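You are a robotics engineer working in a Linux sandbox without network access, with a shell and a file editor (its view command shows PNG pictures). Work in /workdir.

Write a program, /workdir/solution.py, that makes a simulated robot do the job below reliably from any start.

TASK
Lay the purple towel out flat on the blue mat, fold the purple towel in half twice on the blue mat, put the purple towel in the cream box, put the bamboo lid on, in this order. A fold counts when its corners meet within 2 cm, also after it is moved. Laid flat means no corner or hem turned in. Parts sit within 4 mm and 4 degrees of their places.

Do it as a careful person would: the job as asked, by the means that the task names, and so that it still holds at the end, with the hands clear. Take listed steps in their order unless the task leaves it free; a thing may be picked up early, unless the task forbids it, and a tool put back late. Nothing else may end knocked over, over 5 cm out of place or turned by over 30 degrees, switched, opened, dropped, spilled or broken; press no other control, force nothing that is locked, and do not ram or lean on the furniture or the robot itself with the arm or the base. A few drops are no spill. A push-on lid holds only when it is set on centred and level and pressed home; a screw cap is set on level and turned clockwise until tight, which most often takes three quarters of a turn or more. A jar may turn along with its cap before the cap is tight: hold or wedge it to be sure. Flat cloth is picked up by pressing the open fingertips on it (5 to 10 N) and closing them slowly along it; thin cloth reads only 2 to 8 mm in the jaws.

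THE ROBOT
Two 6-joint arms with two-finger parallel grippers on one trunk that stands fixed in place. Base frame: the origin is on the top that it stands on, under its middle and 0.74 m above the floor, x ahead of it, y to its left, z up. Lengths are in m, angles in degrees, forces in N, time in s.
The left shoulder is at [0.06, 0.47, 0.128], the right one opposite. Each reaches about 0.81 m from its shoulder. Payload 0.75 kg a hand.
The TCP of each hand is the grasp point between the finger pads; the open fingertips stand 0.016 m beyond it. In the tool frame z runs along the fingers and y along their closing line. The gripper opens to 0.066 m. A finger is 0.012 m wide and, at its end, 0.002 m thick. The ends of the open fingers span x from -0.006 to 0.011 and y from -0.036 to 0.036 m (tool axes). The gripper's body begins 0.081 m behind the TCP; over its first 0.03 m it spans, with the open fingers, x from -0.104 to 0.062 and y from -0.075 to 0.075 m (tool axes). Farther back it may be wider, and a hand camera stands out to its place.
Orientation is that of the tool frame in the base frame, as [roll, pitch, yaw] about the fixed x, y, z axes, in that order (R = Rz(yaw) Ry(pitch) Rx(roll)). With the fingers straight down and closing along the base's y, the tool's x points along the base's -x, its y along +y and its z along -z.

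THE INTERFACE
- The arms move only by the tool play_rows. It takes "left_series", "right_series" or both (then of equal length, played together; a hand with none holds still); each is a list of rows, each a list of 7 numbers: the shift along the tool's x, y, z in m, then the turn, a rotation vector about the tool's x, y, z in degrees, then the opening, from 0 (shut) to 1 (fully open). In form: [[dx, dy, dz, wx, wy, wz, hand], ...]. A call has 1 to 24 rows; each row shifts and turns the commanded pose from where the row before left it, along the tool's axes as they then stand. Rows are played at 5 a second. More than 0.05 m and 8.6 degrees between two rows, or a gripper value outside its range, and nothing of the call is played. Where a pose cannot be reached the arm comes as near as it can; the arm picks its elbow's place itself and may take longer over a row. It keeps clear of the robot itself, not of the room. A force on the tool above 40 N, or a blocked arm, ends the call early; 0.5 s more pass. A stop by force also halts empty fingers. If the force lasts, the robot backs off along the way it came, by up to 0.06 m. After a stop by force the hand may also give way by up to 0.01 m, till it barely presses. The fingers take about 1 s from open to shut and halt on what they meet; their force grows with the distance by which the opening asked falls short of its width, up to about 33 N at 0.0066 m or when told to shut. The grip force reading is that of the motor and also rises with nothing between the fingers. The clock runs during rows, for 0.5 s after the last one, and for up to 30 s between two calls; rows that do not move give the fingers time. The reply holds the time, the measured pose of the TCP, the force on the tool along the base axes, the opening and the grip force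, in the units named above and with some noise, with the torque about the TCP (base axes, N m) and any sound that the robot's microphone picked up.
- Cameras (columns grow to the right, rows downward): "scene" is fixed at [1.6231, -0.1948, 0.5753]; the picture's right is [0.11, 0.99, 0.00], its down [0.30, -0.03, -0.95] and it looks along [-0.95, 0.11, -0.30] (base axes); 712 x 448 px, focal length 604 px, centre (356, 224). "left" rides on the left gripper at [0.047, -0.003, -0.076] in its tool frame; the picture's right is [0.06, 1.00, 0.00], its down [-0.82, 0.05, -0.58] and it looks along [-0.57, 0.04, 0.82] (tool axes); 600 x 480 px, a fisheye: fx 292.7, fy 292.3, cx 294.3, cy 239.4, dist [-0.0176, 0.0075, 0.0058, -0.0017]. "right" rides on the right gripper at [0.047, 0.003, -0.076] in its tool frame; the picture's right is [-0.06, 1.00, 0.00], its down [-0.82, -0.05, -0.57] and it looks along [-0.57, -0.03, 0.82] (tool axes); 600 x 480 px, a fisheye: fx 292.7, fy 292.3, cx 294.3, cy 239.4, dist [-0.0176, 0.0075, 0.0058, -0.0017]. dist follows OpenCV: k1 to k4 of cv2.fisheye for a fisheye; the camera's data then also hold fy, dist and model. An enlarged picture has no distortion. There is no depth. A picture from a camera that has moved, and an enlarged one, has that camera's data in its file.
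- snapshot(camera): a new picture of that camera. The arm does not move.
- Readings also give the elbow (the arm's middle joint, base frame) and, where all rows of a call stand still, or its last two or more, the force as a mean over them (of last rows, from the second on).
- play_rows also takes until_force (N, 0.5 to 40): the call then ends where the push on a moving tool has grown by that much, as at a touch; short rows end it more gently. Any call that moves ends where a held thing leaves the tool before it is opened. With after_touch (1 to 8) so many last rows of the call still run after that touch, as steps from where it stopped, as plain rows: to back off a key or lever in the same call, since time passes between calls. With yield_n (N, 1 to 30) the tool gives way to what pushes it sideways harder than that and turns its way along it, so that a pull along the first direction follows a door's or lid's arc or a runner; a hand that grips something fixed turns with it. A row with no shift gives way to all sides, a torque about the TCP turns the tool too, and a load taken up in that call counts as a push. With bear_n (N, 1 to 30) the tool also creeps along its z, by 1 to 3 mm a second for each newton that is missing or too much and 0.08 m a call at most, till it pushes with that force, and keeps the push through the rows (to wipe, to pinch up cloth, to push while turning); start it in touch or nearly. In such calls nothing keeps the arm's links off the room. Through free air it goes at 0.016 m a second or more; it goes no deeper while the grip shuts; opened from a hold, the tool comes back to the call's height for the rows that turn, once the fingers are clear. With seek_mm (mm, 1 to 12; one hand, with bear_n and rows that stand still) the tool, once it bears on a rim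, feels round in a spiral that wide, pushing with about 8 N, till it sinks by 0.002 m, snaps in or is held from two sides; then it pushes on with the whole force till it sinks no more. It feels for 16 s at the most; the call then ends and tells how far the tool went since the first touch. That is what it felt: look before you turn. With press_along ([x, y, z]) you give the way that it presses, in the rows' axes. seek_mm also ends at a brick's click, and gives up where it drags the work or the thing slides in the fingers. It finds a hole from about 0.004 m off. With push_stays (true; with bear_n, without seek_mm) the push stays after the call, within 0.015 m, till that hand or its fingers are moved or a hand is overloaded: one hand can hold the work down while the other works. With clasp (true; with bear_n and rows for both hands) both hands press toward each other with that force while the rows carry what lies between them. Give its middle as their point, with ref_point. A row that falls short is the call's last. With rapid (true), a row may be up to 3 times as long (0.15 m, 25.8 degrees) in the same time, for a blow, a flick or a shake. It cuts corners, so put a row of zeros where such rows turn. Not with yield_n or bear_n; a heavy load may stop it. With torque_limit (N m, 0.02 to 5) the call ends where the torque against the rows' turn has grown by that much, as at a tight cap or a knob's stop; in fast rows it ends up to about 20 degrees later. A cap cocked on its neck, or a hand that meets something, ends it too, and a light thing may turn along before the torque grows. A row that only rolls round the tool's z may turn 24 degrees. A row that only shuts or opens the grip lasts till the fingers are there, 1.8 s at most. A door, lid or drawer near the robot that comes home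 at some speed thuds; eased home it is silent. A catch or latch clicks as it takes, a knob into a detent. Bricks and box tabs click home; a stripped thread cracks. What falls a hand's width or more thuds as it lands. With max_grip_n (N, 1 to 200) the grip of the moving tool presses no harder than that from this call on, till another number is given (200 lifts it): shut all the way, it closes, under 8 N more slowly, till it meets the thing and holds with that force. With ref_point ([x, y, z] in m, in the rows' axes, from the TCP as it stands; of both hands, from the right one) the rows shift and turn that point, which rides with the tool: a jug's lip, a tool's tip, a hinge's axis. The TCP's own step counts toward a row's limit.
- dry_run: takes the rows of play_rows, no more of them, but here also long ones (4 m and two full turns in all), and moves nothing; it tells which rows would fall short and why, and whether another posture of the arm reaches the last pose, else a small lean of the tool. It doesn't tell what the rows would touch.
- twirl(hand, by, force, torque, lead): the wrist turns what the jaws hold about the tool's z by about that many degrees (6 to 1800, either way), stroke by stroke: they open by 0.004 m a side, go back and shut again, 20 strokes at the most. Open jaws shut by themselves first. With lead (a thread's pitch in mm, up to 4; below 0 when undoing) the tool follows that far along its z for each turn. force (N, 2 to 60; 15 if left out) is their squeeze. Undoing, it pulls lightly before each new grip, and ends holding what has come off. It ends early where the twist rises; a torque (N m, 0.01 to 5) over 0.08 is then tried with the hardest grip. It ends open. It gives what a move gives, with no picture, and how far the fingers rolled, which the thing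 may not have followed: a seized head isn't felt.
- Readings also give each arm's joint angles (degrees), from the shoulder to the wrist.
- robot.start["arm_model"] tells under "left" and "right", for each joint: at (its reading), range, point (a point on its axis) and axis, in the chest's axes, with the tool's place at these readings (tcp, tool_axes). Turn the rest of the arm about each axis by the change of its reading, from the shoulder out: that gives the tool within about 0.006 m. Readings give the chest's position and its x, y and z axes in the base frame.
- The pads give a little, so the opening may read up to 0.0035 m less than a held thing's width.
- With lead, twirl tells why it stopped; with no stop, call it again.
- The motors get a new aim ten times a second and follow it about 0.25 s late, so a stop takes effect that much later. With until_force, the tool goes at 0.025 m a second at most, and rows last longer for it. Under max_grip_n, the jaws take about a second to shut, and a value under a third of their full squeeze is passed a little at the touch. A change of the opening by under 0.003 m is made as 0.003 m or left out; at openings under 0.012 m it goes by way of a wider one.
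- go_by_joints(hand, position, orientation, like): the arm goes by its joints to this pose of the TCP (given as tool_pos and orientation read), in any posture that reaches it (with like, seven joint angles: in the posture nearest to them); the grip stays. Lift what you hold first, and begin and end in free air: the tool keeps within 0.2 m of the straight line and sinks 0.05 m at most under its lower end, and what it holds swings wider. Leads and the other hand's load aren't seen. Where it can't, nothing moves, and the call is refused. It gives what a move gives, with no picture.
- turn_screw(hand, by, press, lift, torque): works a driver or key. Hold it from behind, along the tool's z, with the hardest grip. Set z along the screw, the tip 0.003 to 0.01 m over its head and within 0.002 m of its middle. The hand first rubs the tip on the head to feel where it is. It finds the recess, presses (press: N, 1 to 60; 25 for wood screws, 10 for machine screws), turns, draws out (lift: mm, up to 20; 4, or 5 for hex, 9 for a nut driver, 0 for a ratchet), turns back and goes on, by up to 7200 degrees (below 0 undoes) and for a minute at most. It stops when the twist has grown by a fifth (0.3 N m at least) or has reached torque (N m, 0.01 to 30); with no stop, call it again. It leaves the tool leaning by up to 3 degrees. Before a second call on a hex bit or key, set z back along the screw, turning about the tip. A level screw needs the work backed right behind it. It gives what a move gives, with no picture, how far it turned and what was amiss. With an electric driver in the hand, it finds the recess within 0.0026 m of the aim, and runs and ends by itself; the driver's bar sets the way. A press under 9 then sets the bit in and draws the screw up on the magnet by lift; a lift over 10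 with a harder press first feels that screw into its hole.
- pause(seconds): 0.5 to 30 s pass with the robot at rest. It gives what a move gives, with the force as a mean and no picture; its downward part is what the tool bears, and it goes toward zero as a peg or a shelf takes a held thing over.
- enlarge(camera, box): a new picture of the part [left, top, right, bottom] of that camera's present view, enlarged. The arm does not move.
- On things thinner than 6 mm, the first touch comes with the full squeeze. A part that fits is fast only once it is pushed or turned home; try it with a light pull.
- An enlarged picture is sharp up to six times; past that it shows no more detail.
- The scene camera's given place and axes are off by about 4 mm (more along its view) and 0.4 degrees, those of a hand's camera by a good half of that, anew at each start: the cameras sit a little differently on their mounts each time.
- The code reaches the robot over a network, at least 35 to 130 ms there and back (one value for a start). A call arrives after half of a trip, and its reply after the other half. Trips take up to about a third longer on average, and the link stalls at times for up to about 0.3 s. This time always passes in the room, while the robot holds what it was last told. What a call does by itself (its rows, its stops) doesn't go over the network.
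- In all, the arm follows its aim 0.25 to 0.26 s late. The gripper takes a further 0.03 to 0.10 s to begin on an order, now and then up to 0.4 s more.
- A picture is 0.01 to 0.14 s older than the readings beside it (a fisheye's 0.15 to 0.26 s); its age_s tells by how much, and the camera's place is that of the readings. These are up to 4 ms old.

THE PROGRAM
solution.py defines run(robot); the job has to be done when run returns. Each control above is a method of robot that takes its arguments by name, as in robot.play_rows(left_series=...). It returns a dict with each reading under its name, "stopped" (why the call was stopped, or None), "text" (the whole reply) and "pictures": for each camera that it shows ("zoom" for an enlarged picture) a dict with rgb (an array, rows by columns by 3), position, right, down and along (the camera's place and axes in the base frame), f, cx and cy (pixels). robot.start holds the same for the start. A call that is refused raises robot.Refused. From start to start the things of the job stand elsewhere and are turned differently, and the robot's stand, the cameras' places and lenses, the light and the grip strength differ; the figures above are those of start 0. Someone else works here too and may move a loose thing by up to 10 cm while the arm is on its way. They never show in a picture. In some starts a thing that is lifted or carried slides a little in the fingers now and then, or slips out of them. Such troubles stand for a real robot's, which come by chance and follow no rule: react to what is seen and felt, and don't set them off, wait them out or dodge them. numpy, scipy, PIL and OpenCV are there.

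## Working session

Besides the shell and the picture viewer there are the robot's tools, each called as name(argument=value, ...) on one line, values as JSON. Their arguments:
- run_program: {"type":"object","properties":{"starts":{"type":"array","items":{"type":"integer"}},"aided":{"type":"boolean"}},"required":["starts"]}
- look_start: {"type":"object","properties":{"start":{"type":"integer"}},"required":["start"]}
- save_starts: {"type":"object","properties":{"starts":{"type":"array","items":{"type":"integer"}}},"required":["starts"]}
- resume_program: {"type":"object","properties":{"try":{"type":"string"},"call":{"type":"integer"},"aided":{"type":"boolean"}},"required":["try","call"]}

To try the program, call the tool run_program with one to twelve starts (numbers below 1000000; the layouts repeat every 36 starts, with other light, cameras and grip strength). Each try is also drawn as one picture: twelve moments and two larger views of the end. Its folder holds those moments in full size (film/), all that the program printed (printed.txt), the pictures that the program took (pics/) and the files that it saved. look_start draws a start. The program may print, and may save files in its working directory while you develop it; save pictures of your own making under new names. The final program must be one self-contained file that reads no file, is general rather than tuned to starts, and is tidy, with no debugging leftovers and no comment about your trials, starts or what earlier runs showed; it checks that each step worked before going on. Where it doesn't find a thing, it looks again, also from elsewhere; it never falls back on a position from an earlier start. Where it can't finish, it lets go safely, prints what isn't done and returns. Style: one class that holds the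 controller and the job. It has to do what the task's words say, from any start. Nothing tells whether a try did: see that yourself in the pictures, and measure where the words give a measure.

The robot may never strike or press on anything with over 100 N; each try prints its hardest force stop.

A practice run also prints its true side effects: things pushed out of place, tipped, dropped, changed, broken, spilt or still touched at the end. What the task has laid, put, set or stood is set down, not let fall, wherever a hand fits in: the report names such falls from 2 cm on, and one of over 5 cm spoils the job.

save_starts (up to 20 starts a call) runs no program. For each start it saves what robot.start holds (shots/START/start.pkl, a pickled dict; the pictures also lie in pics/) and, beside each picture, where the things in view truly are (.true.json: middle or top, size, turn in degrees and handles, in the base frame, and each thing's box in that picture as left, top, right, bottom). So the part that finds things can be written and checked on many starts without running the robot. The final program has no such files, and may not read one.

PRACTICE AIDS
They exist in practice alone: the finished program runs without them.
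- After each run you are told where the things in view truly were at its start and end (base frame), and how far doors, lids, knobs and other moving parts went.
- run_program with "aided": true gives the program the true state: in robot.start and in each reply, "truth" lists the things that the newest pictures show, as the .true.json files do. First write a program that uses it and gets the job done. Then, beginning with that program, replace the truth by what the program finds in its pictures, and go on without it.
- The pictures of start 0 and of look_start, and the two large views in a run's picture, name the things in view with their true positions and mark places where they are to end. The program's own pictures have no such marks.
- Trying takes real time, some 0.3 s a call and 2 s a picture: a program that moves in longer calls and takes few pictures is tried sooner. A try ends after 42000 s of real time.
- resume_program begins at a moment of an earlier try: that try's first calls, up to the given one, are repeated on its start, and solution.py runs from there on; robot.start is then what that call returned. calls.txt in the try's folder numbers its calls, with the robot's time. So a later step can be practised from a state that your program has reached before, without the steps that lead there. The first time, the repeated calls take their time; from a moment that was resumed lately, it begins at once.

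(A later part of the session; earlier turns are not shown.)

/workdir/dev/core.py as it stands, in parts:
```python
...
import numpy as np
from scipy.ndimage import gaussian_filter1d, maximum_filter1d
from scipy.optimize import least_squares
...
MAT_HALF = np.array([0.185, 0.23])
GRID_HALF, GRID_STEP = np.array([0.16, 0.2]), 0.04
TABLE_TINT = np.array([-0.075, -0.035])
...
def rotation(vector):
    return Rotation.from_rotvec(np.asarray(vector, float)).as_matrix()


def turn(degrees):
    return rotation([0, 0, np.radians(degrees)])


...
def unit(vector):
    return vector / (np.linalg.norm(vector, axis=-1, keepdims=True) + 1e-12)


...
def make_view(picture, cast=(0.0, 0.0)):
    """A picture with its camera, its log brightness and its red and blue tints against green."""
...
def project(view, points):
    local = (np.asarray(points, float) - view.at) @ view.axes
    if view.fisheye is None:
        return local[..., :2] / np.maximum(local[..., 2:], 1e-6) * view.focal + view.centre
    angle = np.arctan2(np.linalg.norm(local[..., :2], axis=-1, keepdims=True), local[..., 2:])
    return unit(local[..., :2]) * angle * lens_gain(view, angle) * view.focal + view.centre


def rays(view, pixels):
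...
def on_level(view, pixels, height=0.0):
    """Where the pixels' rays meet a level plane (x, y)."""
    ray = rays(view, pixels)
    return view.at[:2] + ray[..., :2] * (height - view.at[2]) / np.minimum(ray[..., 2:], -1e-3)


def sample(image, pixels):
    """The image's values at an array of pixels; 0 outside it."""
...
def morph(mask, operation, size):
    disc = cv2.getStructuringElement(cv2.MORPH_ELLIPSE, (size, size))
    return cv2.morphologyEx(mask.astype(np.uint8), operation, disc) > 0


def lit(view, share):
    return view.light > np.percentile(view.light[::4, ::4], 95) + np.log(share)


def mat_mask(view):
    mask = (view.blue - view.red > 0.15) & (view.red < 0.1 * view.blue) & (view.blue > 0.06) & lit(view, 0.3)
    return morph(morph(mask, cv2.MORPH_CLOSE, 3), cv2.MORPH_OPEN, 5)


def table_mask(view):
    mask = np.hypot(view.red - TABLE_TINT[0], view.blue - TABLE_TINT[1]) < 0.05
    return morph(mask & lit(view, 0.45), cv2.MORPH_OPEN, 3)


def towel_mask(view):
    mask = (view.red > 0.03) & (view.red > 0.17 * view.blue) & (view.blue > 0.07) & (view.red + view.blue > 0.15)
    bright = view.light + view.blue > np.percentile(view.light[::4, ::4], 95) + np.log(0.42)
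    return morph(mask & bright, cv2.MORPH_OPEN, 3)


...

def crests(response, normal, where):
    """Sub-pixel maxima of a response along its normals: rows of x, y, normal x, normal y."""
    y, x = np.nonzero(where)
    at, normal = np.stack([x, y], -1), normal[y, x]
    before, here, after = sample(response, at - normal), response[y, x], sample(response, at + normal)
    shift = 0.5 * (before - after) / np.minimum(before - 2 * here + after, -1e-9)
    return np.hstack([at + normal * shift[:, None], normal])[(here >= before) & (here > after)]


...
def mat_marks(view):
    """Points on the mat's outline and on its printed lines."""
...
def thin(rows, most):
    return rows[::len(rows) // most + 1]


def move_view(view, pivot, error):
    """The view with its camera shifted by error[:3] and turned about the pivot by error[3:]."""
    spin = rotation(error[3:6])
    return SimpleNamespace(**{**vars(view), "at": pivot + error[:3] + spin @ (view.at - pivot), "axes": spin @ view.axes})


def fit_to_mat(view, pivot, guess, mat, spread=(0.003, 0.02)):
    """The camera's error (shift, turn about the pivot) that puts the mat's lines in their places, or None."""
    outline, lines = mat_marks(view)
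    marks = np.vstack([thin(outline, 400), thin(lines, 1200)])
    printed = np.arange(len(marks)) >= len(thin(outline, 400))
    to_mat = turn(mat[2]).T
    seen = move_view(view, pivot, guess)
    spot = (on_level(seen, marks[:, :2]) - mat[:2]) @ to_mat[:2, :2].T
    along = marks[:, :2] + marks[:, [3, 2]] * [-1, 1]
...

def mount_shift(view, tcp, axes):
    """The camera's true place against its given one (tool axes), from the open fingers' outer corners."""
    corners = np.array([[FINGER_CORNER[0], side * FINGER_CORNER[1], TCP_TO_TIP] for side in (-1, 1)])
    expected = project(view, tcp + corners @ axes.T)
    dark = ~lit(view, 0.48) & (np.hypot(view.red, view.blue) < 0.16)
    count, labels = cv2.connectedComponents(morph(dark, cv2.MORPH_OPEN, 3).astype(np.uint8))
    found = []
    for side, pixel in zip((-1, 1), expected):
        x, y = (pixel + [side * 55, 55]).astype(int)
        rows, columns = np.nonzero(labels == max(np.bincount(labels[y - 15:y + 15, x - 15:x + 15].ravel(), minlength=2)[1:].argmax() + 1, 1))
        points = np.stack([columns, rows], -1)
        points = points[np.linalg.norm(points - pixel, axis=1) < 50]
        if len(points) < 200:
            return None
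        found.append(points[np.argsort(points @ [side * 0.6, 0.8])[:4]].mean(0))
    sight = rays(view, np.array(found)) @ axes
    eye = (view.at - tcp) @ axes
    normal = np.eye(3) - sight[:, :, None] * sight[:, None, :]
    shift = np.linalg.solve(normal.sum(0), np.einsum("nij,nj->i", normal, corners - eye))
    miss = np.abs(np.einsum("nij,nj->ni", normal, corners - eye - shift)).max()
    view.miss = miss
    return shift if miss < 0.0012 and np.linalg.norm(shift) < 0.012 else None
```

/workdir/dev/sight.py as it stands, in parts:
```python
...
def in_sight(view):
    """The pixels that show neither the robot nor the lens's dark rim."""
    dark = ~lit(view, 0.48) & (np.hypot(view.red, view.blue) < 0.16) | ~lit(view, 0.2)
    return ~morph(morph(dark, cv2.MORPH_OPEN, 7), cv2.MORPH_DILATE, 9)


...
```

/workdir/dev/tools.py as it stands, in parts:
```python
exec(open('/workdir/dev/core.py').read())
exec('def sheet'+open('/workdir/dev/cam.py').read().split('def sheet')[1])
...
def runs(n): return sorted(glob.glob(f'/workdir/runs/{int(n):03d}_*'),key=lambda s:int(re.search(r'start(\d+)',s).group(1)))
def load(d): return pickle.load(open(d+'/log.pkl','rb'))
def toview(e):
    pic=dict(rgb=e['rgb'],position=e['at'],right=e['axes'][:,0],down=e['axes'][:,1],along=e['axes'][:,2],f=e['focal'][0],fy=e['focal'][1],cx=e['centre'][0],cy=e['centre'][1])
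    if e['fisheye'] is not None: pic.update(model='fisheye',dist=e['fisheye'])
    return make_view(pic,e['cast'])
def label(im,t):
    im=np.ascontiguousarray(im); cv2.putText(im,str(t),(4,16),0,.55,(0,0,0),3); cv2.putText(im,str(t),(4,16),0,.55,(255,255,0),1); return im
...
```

View /workdir/view/a.png

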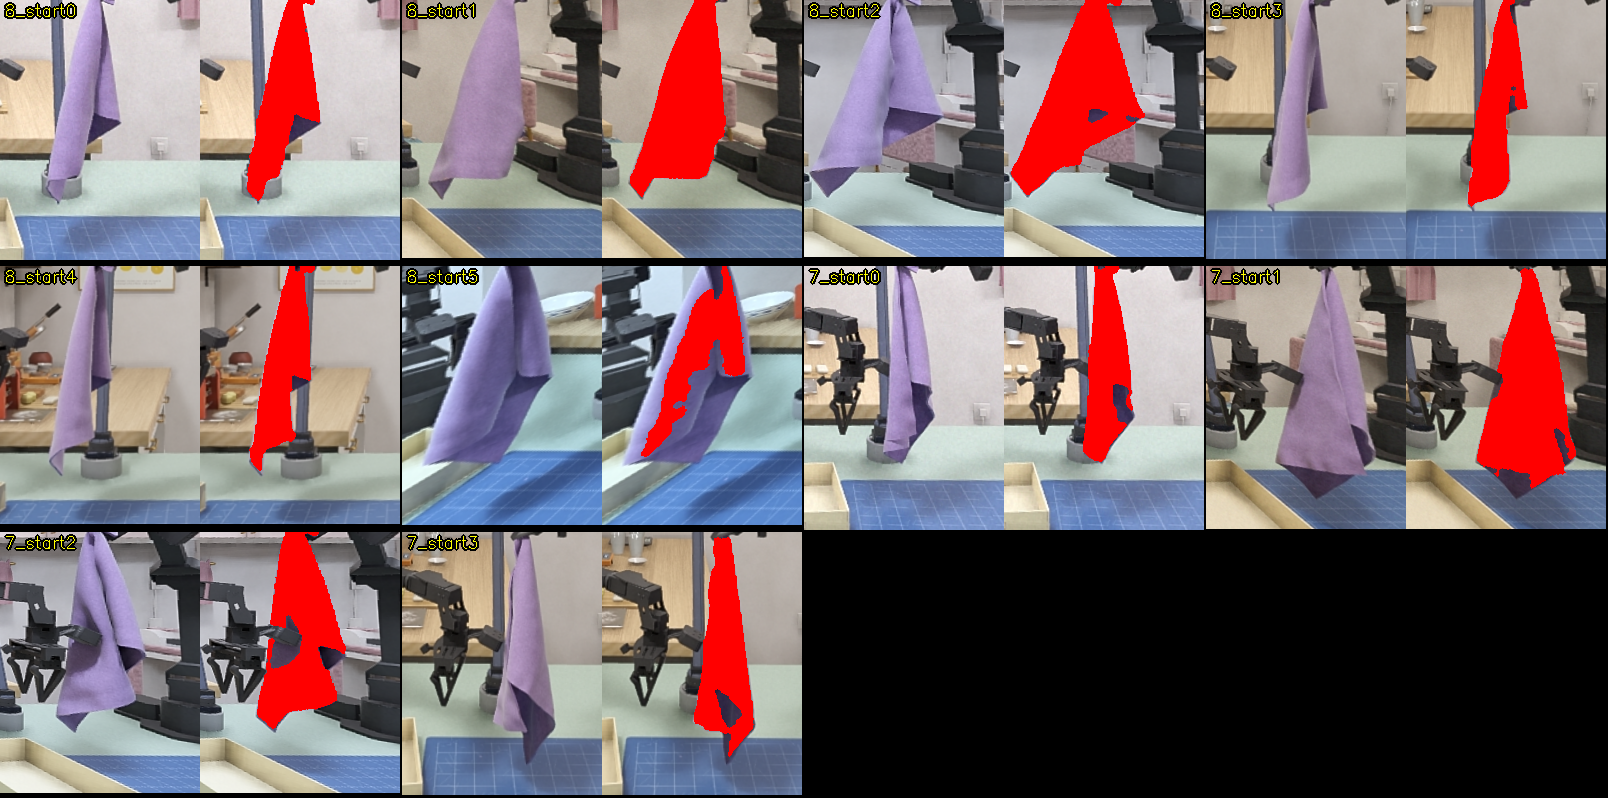

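```bash
cd /workdir && python3 - <<'E'
s=open('dev/core.py').read()
a=s.index('def towel_mask'); b=s.index('def crests')
s=s[:a]+'''def towel_mask(view, dimmest=0.42):
    mask = (view.red > 0.03) & (view.red > 0.17 * view.blue) & (view.blue > 0.07) & (view.red + view.blue > 0.15)
    bright = view.light + view.blue > np.percentile(view.light[::4, ::4], 95) + np.log(dimmest)
    return morph(mask & bright, cv2.MORPH_OPEN, 3)


def colour_cast(view):
    """How far this camera's rendering of the table top lies from the table's own tint."""
    x, y = np.meshgrid(np.arange(0.05, 0.55, 0.006), np.arange(-0.6, 0.6, 0.006))
    pixels = project(view, np.stack([x, y, 0 * x], -1))
    casts = sample(np.dstack([view.red, view.blue]), pixels)[sample(lit(view, 0.55), pixels) > 0.99] - TABLE_TINT
    bins = np.arange(-0.2, 0.201, 0.005)
    counts = gaussian_filter(np.histogram2d(*casts.T, bins=(bins, bins))[0], 3)
    choices = np.stack(np.meshgrid(bins[:-1], bins[:-1], indexing="ij"), -1) + 0.0025
    counts *= np.exp(-(choices**2).sum(-1) / 0.02)
    return choices[np.unravel_index(counts.argmax(), counts.shape)] if counts.any() else np.zeros(2)


'''+s[b:]
s=s.replace('import gaussian_filter1d,','import gaussian_filter, gaussian_filter1d,')
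a=s.index('def fit_to_mat'); b=s.index('def mount_shift')
s=s[:a]+'''def fit_to_mat(view, pivot, guess, mat, spread):
    """The camera's error (shift, turn about the pivot) that puts the mat's lines in their places, or None."""
    outline, lines = mat_marks(view)
    marks = np.vstack([thin(outline, 400), thin(lines, 1200)])
    printed = np.arange(len(marks)) >= len(thin(outline, 400))
    to_mat = turn(mat[2]).T
    seen = move_view(view, pivot, guess)
    spot = (on_level(seen, marks[:, :2]) - mat[:2]) @ to_mat[:2, :2].T
    along = marks[:, :2] + marks[:, [3, 2]] * [-1, 1]
    run = unit((on_level(seen, along) - mat[:2]) @ to_mat[:2, :2].T - spot)
    keep = (np.abs(spot) < MAT_HALF + 0.09).all(1) & (np.abs(run).max(1) > 0.95) & (rays(seen, marks[:, :2])[:, 2] < -0.3)
    if keep.sum() < 120:
        return None
    ray, printed = rays(view, marks[keep, :2]), printed[keep]
    sheet = unit(np.cross(ray, rays(view, along[keep])))
    fixed = np.abs(run[keep]).argmin(1)
    index = np.arange(len(ray))
    scale = np.repeat(spread, 3)

    def slant(spin):
        misses = (sheet @ (to_mat @ rotation(spin)).T)[index, 1 - fixed]
        return np.concatenate([misses / 0.05, (spin - guess[3:]) / scale[3:]])

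    def misses(error):
        """How far each mark lies from its nearest line, in metres and in pixels."""
        spin = rotation(error[3:])
        eye = to_mat @ (pivot + error[:3] + spin @ (view.at - pivot) - [*mat[:2], 0])
        way = ray @ (to_mat @ spin).T
        down = np.minimum(way[:, 2], -1e-3)
        place = eye[fixed] - way[index, fixed] * eye[2] / down
        line = np.clip(np.round(place / GRID_STEP) * GRID_STEP, -GRID_HALF[fixed], GRID_HALF[fixed])
        line = np.where(printed, line, np.sign(place) * MAT_HALF[fixed])
        return line - place, (line - place) * down / np.hypot(line - eye[fixed], eye[2]) * view.focal[0]

    def cost(error, width):
        miss = misses(error)[1] / width
        return np.concatenate([np.sign(miss) * np.sqrt(np.log1p(miss**2)) / 2, (error - guess) / scale])

    def on_outline(error):
        gaps = [misses(error)[0][~printed & (fixed == axis)] for axis in (0, 1)]
        return error + [*to_mat[:2, :2].T @ [np.median(gap) if len(gap) > 10 else 0 for gap in gaps], 0, 0, 0, 0]

    results = []
    upright = np.concatenate([guess[:3], least_squares(slant, guess[3:], loss="soft_l1", x_scale=0.01).x])
    for error in (guess, on_outline(upright), upright, on_outline(guess)):
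        for width in (6.0, 2.0, 0.8):
            error = least_squares(cost, error, args=(width,), x_scale=scale, max_nfev=12, ftol=1e-3).x
        good = np.abs(misses(error)[1]) < 1.2
        sides = [good[~printed & (fixed == axis)] for axis in (0, 1)]
        edge_share = min(side.mean() if len(side) > 20 else 1 for side in sides)
        plausible = (np.abs(error - guess) < 6 * scale).all() and np.linalg.norm(error[3:]) < 0.2
        if plausible and edge_share > 0.3 and min((good & (fixed == axis)).sum() for axis in (0, 1)) > 30:
            results.append((good.mean(), error))
            if good.mean() > 0.7 and edge_share > 0.6:
                break
    share, error = max(results, key=lambda result: result[0], default=(0, None))
    return error if share > 0.5 else None


'''+s[b:]
s=s.replace("    view.miss = miss\n","")
open('dev/core.py','w').write(s)
E
cat > dev/t_cast.py <<'E'
exec(open('/workdir/dev/tools.py').read()); exec(open('/workdir/dev/sight.py').read())
for n in list(range(38))+[72,73]:
    st=pickle.load(open(f'/workdir/shots/{n}/start.pkl','rb'))
    print(n,*[colour_cast(make_view(st['pictures'][c])).round(2) for c in ('scene','left','right')],end=' |\n' if n%2 else ' | ')
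rng=np.random.default_rng(1); print()
for d in runs(11)+runs(8):
    V,C=load(d); out=[]
    ids=(3,4,5,8) if '011' in d else (1,2,15,22)
    for i in ids:
        e=V[i]; v=toview(e); piv=np.array(e['reading'][e['name']+'_tool_pos'])
        for rep in range(3):
            err=np.r_[rng.normal(0,.005,3),rng.normal(0,.05,3)]; off=np.r_[rng.uniform(-.03,.03,2),0]
            w=move_view(v,piv,err); t0=time.time()
            r=fit_to_mat(w,piv,np.zeros(6),e['mat']+off,(.012,.06))
            out.append('None' if r is None else f"{np.linalg.norm(move_view(w,piv,r).at-v.at-off)*1000:.0f}")
        out.append('|')
    print(d[-11:],*out)
V,C=load(runs(10)[0]); sheet([label(V[i]['rgb'].copy(),i) for i in (9,10,13,15,20,21)],3,'/workdir/view/a.png')
E
time python3 dev/t_cast.py
```

```text
0 [-0.01  0.01] [0.01 0.  ] [ 0.03 -0.  ] | 1 [ 0.03 -0.06] [-0.01 -0.04] [ 0.01 -0.01] |
2 [-0.03  0.04] [-0.    0.02] [0.03 0.  ] | 3 [ 0.01 -0.04] [ 0.03 -0.06] [ 0.02 -0.03] |
4 [ 0.01 -0.02] [0.02 0.01] [ 0.02 -0.01] | 5 [-0.1   0.06] [ 0.04 -0.03] [-0.05  0.04] |
6 [-0.06  0.  ] [-0.04 -0.02] [-0.   -0.02] | 7 [ 0.03 -0.05] [ 0.02 -0.03] [-0.05 -0.  ] |
8 [-0.02  0.  ] [-0.05  0.01] [-0. -0.] | 9 [-0.01  0.  ] [-0.    0.02] [0. 0.] |
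10 [-0.03  0.01] [-0.03 -0.  ] [-0.04  0.04] | 11 [-0.   -0.03] [ 0.02 -0.03] [-0.06  0.03] |
12 [ 0.   -0.04] [ 0. -0.] [ 0.01 -0.  ] | 13 [-0.02 -0.01] [ 0.02 -0.04] [-0.   -0.03] |
14 [ 0.01 -0.08] [ 0.01 -0.05] [-0.01 -0.03] | 15 [-0.03 -0.02] [-0.01 -0.01] [ 0.04 -0.02] |
16 [ 0.   -0.02] [ 0.03 -0.03] [ 0.02 -0.01] | 17 [-0.05  0.02] [-0.03 -0.03] [-0.02 -0.01] |
18 [ 0.08 -0.09] [ 0.09 -0.11] [-0.01 -0.02] | 19 [ 0.02 -0.06] [ 0.01 -0.06] [ 0.01 -0.04] |
20 [-0.02 -0.  ] [-0.02 -0.02] [-0.04  0.01] | 21 [-0.02 -0.02] [ 0.04 -0.08] [ 0.01 -0.03] |
22 [ 0.01 -0.05] [ 0.02 -0.02] [ 0.03 -0.04] | 23 [-0.04 -0.01] [-0.02  0.  ] [-0.01 -0.04] |
24 [ 0.05 -0.04] [ 0.05 -0.04] [ 0.03 -0.01] | 25 [-0.03 -0.01] [-0.05 -0.  ] [-0.01 -0.  ] |
26 [0.07 0.03] [ 0.05 -0.03] [ 0.05 -0.02] | 27 [-0.   -0.02] [-0.09  0.03] [-0.02  0.01] |
28 [-0.01 -0.02] [-0.02  0.02] [-0.01  0.02] | 29 [-0.03  0.03] [-0.01 -0.  ] [-0.    0.02] |
30 [-0.04 -0.01] [ 0.03 -0.04] [ 0.01 -0.03] | 31 [ 0.01 -0.01] [-0.04  0.  ] [ 0.01 -0.01] |
32 [ 0.01 -0.02] [0.07 0.03] [-0.02 -0.01] | 33 [ 0.01 -0.05] [ 0.01 -0.05] [ 0.02 -0.05] |
34 [ 0.02 -0.03] [ 0.01 -0.01] [-0.02  0.02] | 35 [ 0.02 -0.08] [ 0.02 -0.08] [-0.02 -0.06] |
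36 [-0.05 -0.01] [-0.03 -0.01] [-0.03  0.01] | 37 [ 0.02 -0.03] [-0.01  0.01] [0.   0.02] |
72 [0.01 0.01] [ 0.07 -0.05] [ 0.03 -0.01] | 73 [ 0.05 -0.04] [ 0.05 -0.05] [ 0.04 -0.03] |

011_start10 0 0 0 | 1 None None | 1 1 1 | 1 0 0 |
011_start11 0 0 0 | None None None | 1 1 1 | None None None |
011_start12 0 0 0 | 2 1 1 | 0 0 0 | 1 1 1 |
011_start13 0 0 0 | 7 8 7 | 0 1 1 | 0 0 0 |
011_start14 0 0 0 | 0 None 0 | 1 1 1 | 0 0 0 |
011_start15 1 1 1 | 1 40 1 | 0 1 1 | 1 1 1 |
011_start16 1 0 0 | None 2 1 | 1 1 1 | 1 1 1 |
011_start17 1 0 1 | 0 0 0 | 1 1 1 | 1 1 0 |
/008_start0 0 1 0 | 0 0 0 | 1 1 1 | 1 1 1 |
/008_start1 0 0 0 | 0 0 0 | 0 1 1 | 1 0 1 |
/008_start2 0 0 0 | 0 40 0 | 1 1 1 | 0 0 0 |
/008_start3 0 0 0 | 0 0 0 | 0 0 0 | 1 1 2 |
/008_start4 0 0 0 | 0 0 0 | 1 1 2 | 2 2 2 |
/008_start5 0 0 0 | 0 0 1 | 1 1 1 | 1 1 1 |
real	0m24.934s
user	0m23.942s
sys	0m1.180s
```

View /workdir/view/a.png

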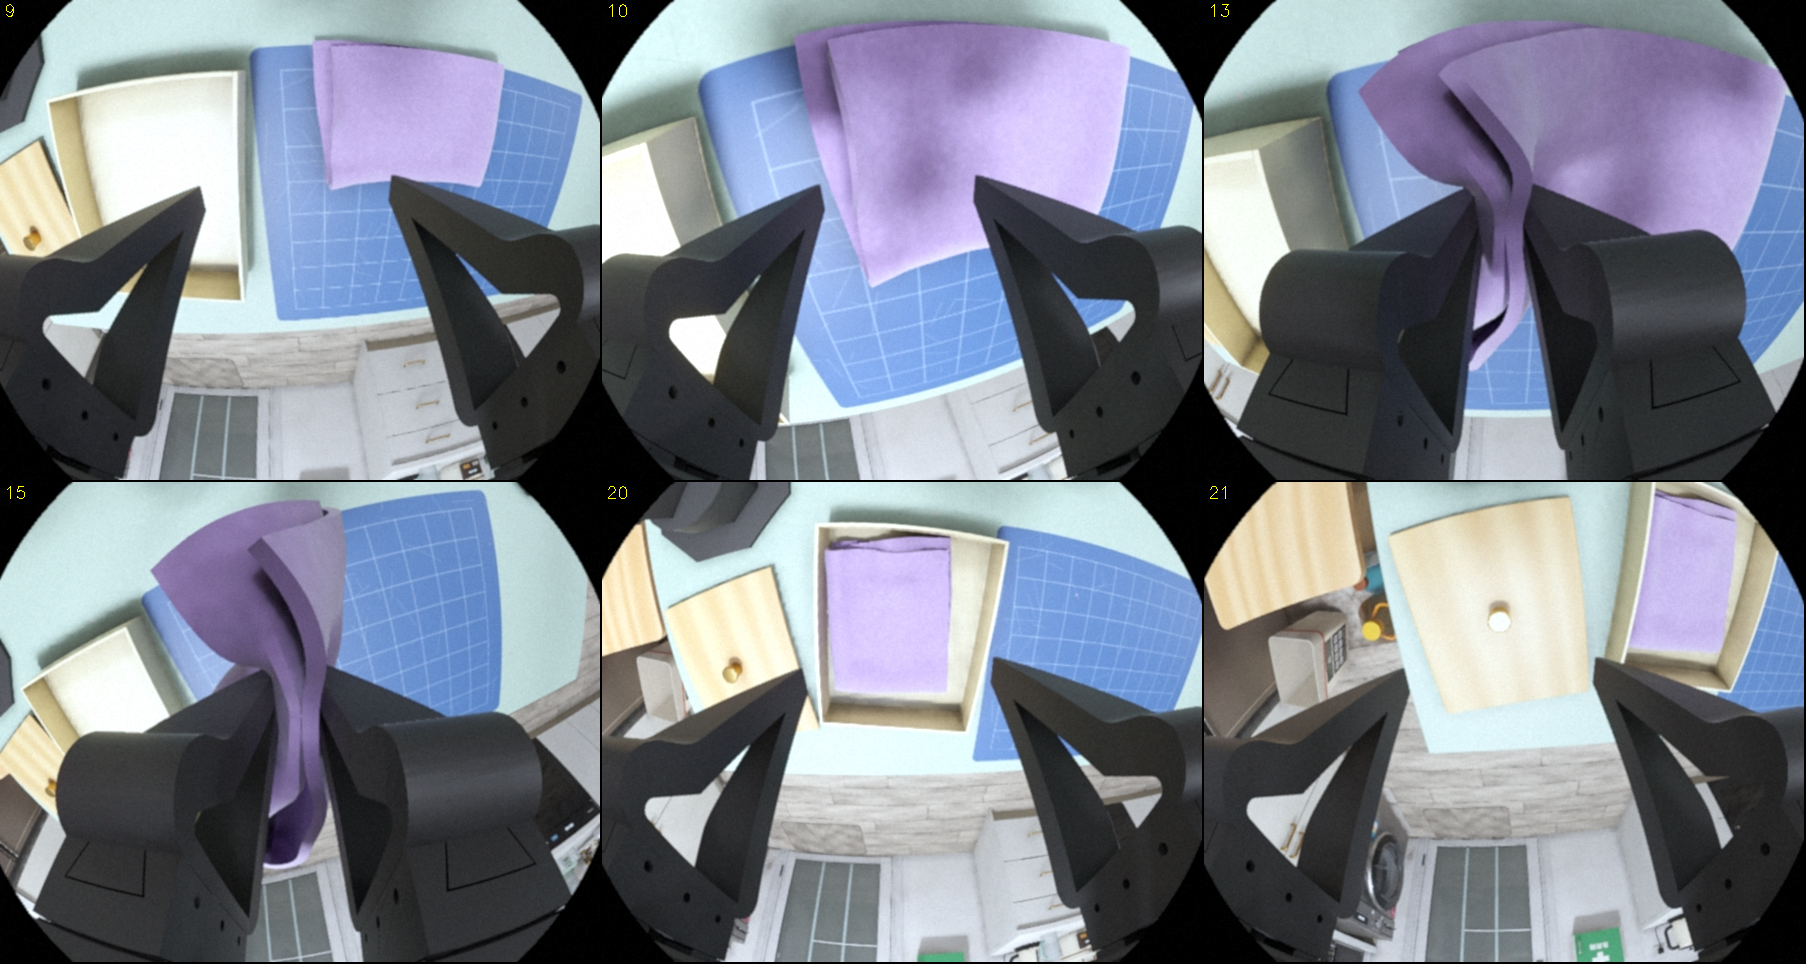

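```bash
cd /workdir && cat > dev/t_a.py <<'E'
exec(open('/workdir/dev/tools.py').read()); exec(open('/workdir/dev/sight.py').read())
ims=[]
for n,c in ((26,'scene'),(32,'left'),(18,'scene'),(5,'scene'),(18,'left'),(27,'left')):
    pic=pickle.load(open(f'/workdir/shots/{n}/start.pkl','rb'))['pictures'][c]
    v=make_view(pic,colour_cast(make_view(pic)))
    m=np.dstack([towel_mask(v),table_mask(v),mat_mask(v)]).astype(np.uint8)*255
    ims+= [label(v.rgb.copy(),f'{n}{c}'),m]
sheet(ims,4,'/workdir/view/a.png',.6)
E
python3 dev/t_a.py
```

```text
(no output)
```

View /workdir/view/a.png

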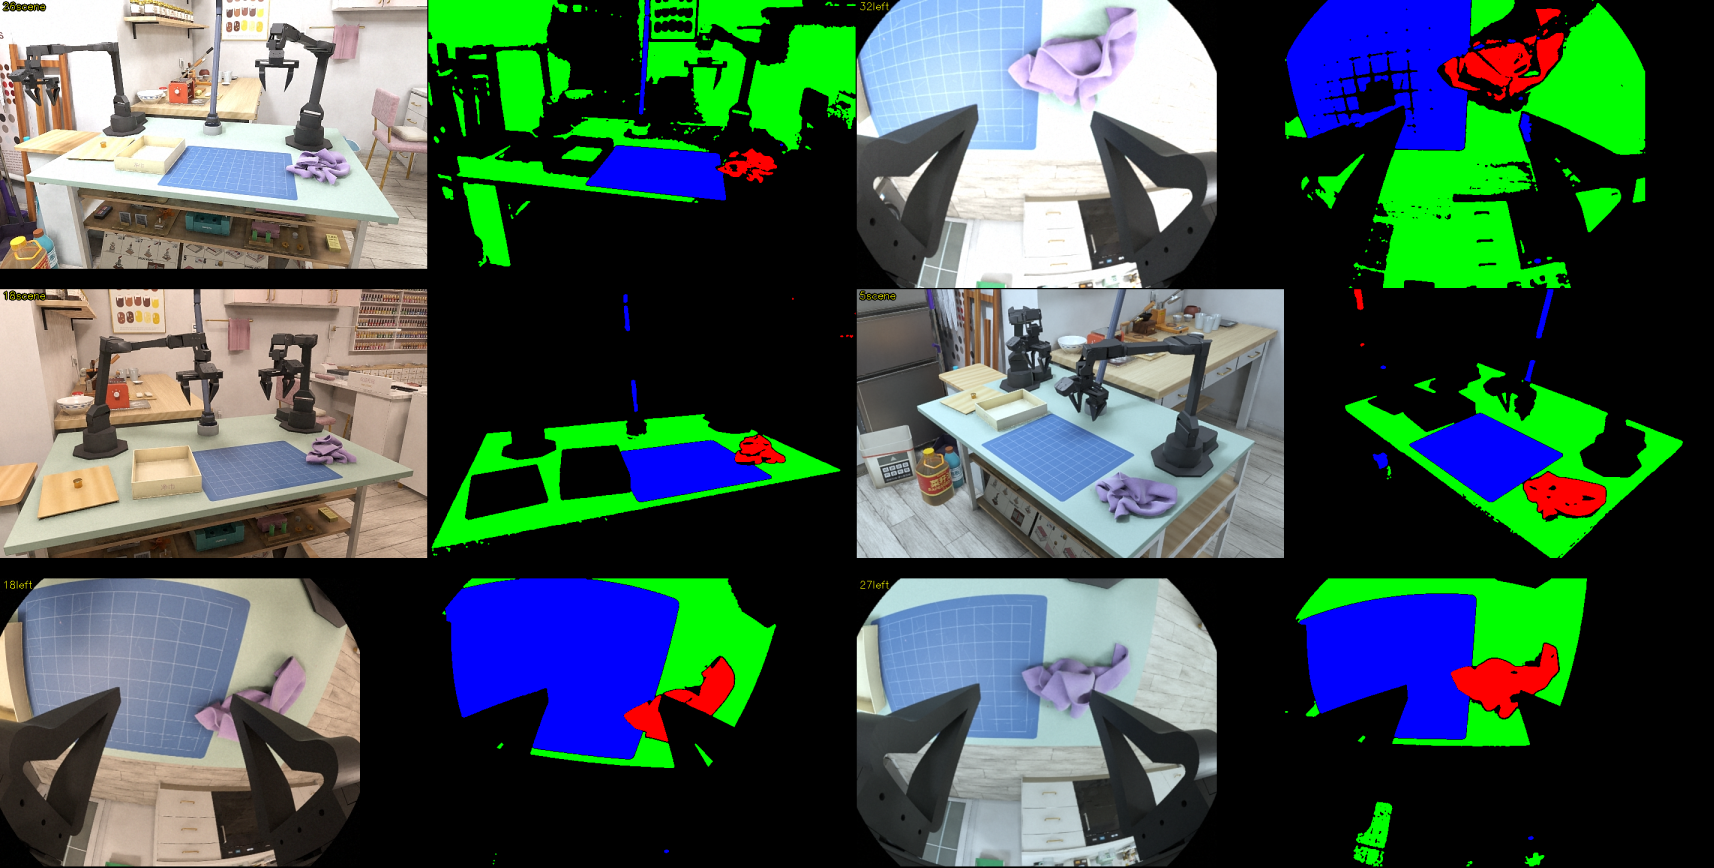

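```bash
cd /workdir && python3 - <<'E'
s=open('dev/core.py').read()
a=s.index('def colour_cast'); b=s.index('def crests')
s=s[:a]+'''def colour_cast(view):
    """How far this camera's rendering of the table top lies from the table's own tint."""
    x, y = np.meshgrid(np.arange(0.08, 0.52, 0.005), np.arange(-0.58, 0.58, 0.005))
    pixels = project(view, np.stack([x, y, 0 * x], -1))
    usable = sample(lit(view, 0.55) & (view.rgb.max(-1) < 246), pixels) > 0.99
    casts = sample(np.dstack([view.red, view.blue]), pixels)[usable] - TABLE_TINT
    bins = np.arange(-0.2, 0.201, 0.005)
    counts = gaussian_filter(np.histogram2d(*casts.T, bins=(bins, bins))[0], 3)
    choices = np.stack(np.meshgrid(bins[:-1], bins[:-1], indexing="ij"), -1) + 0.0025
    counts *= np.exp(-(choices**2).sum(-1) / 0.02)
    cast = choices[np.unravel_index(counts.argmax(), counts.shape)]
    return cast if (np.linalg.norm(casts - cast, axis=1) < 0.03).sum() > 200 else np.zeros(2)


'''+s[b:]
s=s.replace("""TABLE_TINT[1]) < 0.05
""","""TABLE_TINT[1]) < 0.05
    mask |= view.rgb.min(-1) > 230
""")
open('dev/core.py','w').write(s)
E
cat > dev/t_a.py <<'E'
exec(open('/workdir/dev/tools.py').read()); exec(open('/workdir/dev/sight.py').read())
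L=[]
for n in list(range(38))+[72,73]:
    st=pickle.load(open(f'/workdir/shots/{n}/start.pkl','rb'))
    for c in ('scene','left','right'):
        pic=st['pictures'][c]; g=pic['rgb'][...,1]
        L.append((float((g>=250).mean()),float(np.percentile(g,95)),n,c,pic))
L.sort(key=lambda t:(-t[0],-t[1]))
print([(round(a,2),b,n,c) for a,b,n,c,_ in L[:14]]); print([(round(a,2),b,n,c) for a,b,n,c,_ in sorted(L,key=lambda t:t[1])[:6]])
ims=[]
for a,b,n,c,pic in L[:6]+sorted(L,key=lambda t:t[1])[:3]:
    cast=colour_cast(make_view(pic)); v=make_view(pic,cast)
    m=np.dstack([towel_mask(v),table_mask(v),mat_mask(v)]).astype(np.uint8)*255; m[~in_sight(v)]=90; m[(v.red-v.blue>.12)&in_sight(v)]=(255,200,0)
    ims+= [label(v.rgb.copy(),f'{n}{c} {cast.round(2)}'),m]
sheet(ims,6,'/workdir/view/a.png',.45)
E
python3 dev/t_a.py
```

```text
[(0.3, 255.0, 32, 'left'), (0.19, 255.0, 26, 'scene'), (0.08, 254.0, 11, 'right'), (0.08, 253.0, 26, 'right'), (0.04, 248.0, 8, 'left'), (0.03, 241.0, 18, 'right'), (0.03, 246.0, 31, 'right'), (0.02, 242.0, 28, 'right'), (0.02, 233.0, 1, 'right'), (0.02, 239.0, 21, 'scene'), (0.02, 242.0, 31, 'scene'), (0.02, 242.0, 29, 'right'), (0.02, 241.0, 7, 'left'), (0.01, 218.0, 22, 'left')]
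[(0.0, 171.0, 30, 'left'), (0.0, 176.0, 11, 'left'), (0.0, 180.0, 14, 'left'), (0.0, 182.0, 3, 'right'), (0.0, 182.0, 6, 'left'), (0.0, 184.0, 25, 'left')]
```

View /workdir/view/a.png

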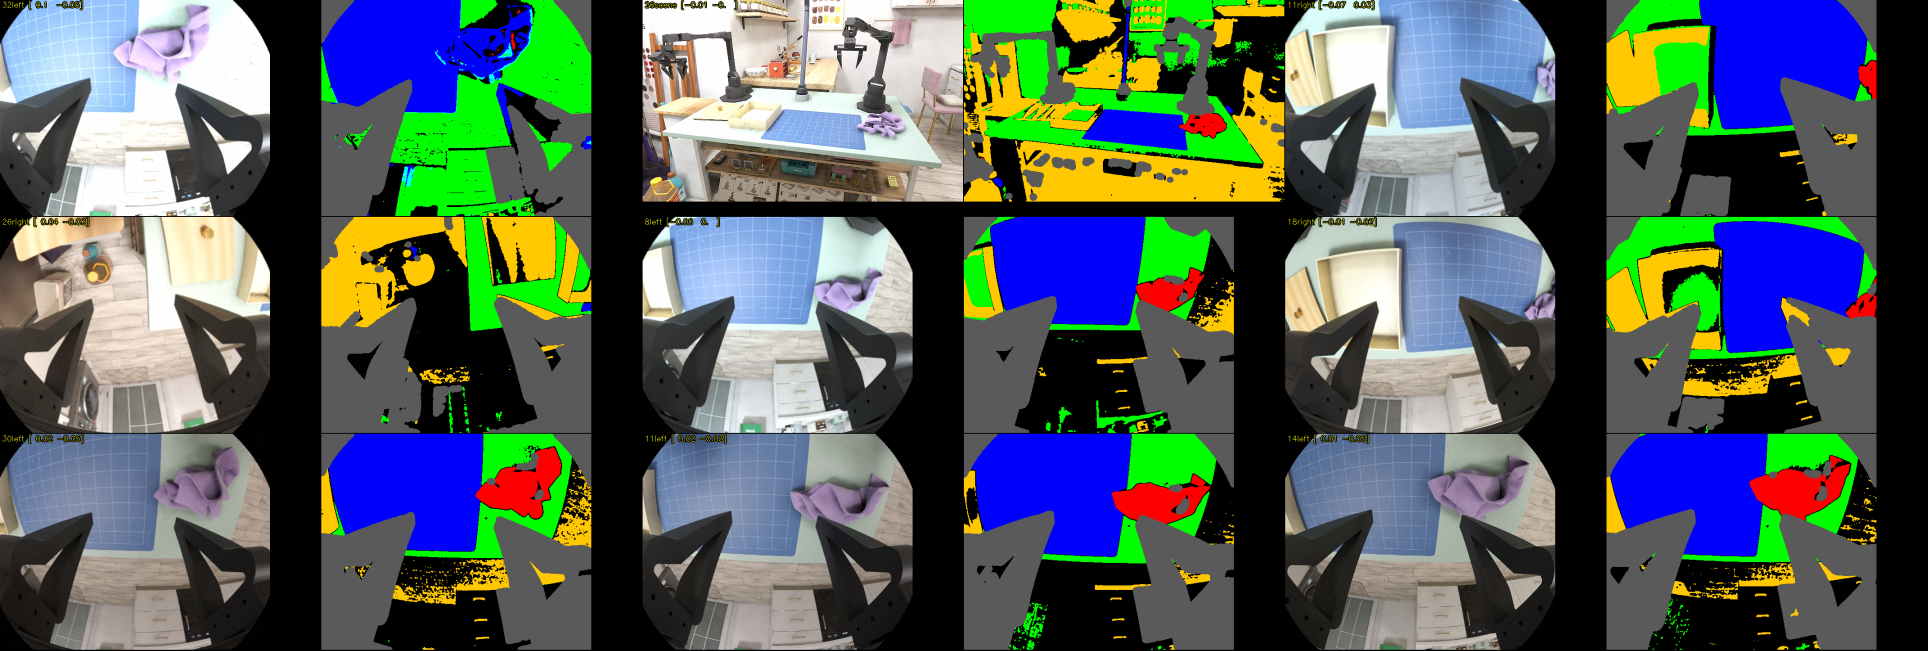

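```bash
cd /workdir && python3 - <<'E'
s=open('dev/core.py').read()
a=s.index('def colour_cast'); b=s.index('def crests')
s=s[:a]+'''def colour_cast(view):
    """How far this camera's rendering of the table top lies from the table's own tint."""
    x, y = np.meshgrid(np.arange(0.08, 0.52, 0.005), np.arange(-0.58, 0.58, 0.005))
    pixels = project(view, np.stack([x, y, 0 * x], -1))
    pixels = pixels[sample(lit(view, 0.55), pixels) > 0.99]
    clipped = sample(view.rgb.max(-1), pixels) > 246
    casts = (sample(np.dstack([view.red, view.blue]), pixels) - TABLE_TINT) * ~clipped[:, None]
    bins = np.arange(-0.2, 0.201, 0.005)
    counts = gaussian_filter(np.histogram2d(*casts.T, bins=(bins, bins), weights=1 - 0.7 * clipped)[0], 3)
    choices = np.stack(np.meshgrid(bins[:-1], bins[:-1], indexing="ij"), -1) + 0.0025
    counts = (counts + 1e-6) * np.exp(-(choices**2).sum(-1) / 0.02)
    return choices[np.unravel_index(counts.argmax(), counts.shape)]


'''+s[b:]
open('dev/core.py','w').write(s)
E
python3 dev/t_a.py >/dev/null; python3 - <<'E'
import pickle
st=pickle.load(open('/workdir/shots/0/start.pkl','rb'))
print(st.keys())
m=st['arm_model']['left']
for j in (m['joints'] if 'joints' in m else m): print(j if not isinstance(j,str) else (j,m[j]))
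E
grep -h "short\|reach" runs/0*/log.txt | cut -c1-400 | tail -5; grep -n "dry_run" -r dev/*.py | head
```

```text
dict_keys(['stopped', 'text', 't', 'left_tool_pos', 'left_orientation', 'left_contact_force', 'left_moment', 'left_opening', 'left_finger_force', 'left_joint angles', 'left_elbow', 'right_tool_pos', 'right_orientation', 'right_contact_force', 'right_moment', 'right_opening', 'right_finger_force', 'right_joint angles', 'right_elbow', 'chest position', 'chest axes', 'pictures', 'arm_model'])
('at', [39.47, 3.14, 0.0, 85.72, 0.01, 92.31, 39.19])
('range', [[-175.0, 175.0], [-104.0, 70.0], [0.0, 0.0], [2.0, 178.0], [-175.0, 175.0], [-105.0, 126.0], [-175.0, 175.0]])
('point', [[0.06, 0.47, -0.048], [0.06, 0.47, 0.0], [0.06, 0.47, 0.0], [0.1186, 0.4218, 0.2963], [0.273, 0.2946, 0.3003], [0.3501, 0.2311, 0.3023], [0.3485, 0.2324, 0.1975]])
('axis', [[0.0, 0.0, -1.0], [0.6357, 0.772, 0.0], [0.0, 0.0, 0.0], [0.6357, 0.772, 0.0], [-0.7718, 0.6355, -0.0198], [0.6357, 0.772, -0.0002], [0.016, -0.0129, 0.9998]])
('slides', [False, False, False, False, False, False, False])
('tcp', [0.347, 0.2337, 0.1026])
('tool_axes', [[-0.9999, 0.004, 0.0153], [0.0042, 0.9999, 0.0129], [-0.0152, 0.0129, -0.9998]])
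#27 t119.6 w4 n7 |r [0.2369, -0.1701, 0.2379] [178.2, 3.2, -127.2] F[0.6, 0.2, 2.2] o0.0 g25.7  right hand out of reach, approached as far as the arm can: row 1 (row 1: the arm would meet the other arm; short by 0.028 m and 7.0 degrees)
#30 t120.7 w2 n11 |r [0.2361, -0.1666, 0.2338] [178.4, 2.8, -128.8] F[-0.8, -2.5, 0.2] o0.0 g25.9  right hand out of reach, approached as far as the arm can: row 1 (row 1: the arm would meet the other arm; short by 0.018 m and 5.0 degrees)
#33 t121.7 w3 n21 |r [0.2356, -0.1662, 0.2335] [178.4, 2.7, -128.8] F[-1.1, -2.8, -0.4] o0.0 g26.2  right hand out of reach, approached as far as the arm can: row 1 (row 1: the arm would meet the other arm; short by 0.01 m and 7.0 degrees)
#35 t122.5 w3 n24 |r [0.2356, -0.1662, 0.2334] [178.4, 2.7, -128.8] F[-0.5, -2.7, -1.5] o0.0 g25.1  right hand out of reach, approached as far as the arm can: row 1 (row 1: the arm would meet the other arm; short by 0.007 m and 7.0 degrees)
#38 t124.5 w3 n19 |r [0.2352, -0.1658, 0.2334] [178.3, 2.7, -128.8] F[-0.1, -2.8, -0.1] o0.026 g0.1  right hand out of reach, approached as far as the arm can: row 1 (row 1: the arm would meet the other arm; short by 0.008 m and 7.0 degrees)
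```

View /workdir/view/a.png

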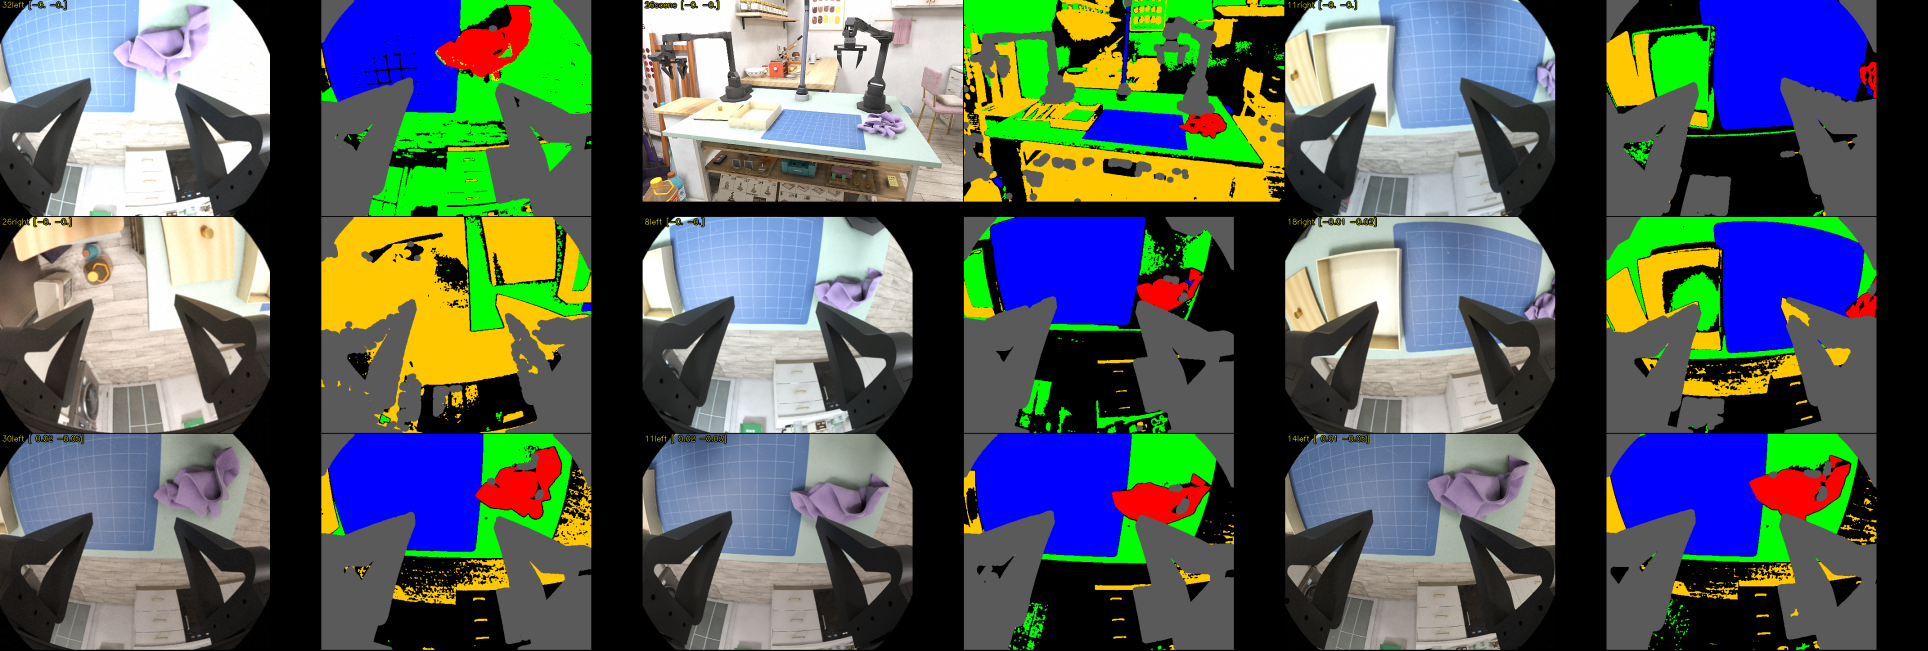

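```bash
cd /workdir && for w in 0.85 0.92 0.96; do sed -i -E "s/weights=1 - [0-9.]+ \* clipped/weights=1 - $w * clipped/; s/pixels\) > 246/pixels) > 250/" dev/core.py; python3 - <<'E'
exec(open('/workdir/dev/tools.py').read())
for n,c in ((32,'left'),(26,'scene'),(11,'right'),(26,'right'),(8,'left'),(18,'right'),(31,'right')):
    print(n,c,colour_cast(make_view(pickle.load(open(f'/workdir/shots/{n}/start.pkl','rb'))['pictures'][c])).round(2),end=' | ')
print()
E
done
```

```text
32 left [-0. -0.] | 26 scene [-0. -0.] | 11 right [-0.07  0.03] | 26 right [ 0.04 -0.03] | 8 left [-0.05  0.  ] | 18 right [-0.01 -0.02] | 31 right [ 0.   -0.01] | 
32 left [-0. -0.] | 26 scene [-0. -0.] | 11 right [-0.07  0.03] | 26 right [ 0.04 -0.03] | 8 left [-0.05  0.  ] | 18 right [-0.01 -0.02] | 31 right [ 0.01 -0.01] | 
32 left [-0. -0.] | 26 scene [-0. -0.] | 11 right [-0.07  0.03] | 26 right [ 0.04 -0.03] | 8 left [-0.05  0.  ] | 18 right [-0.01 -0.02] | 31 right [ 0.01 -0.01] | 
```

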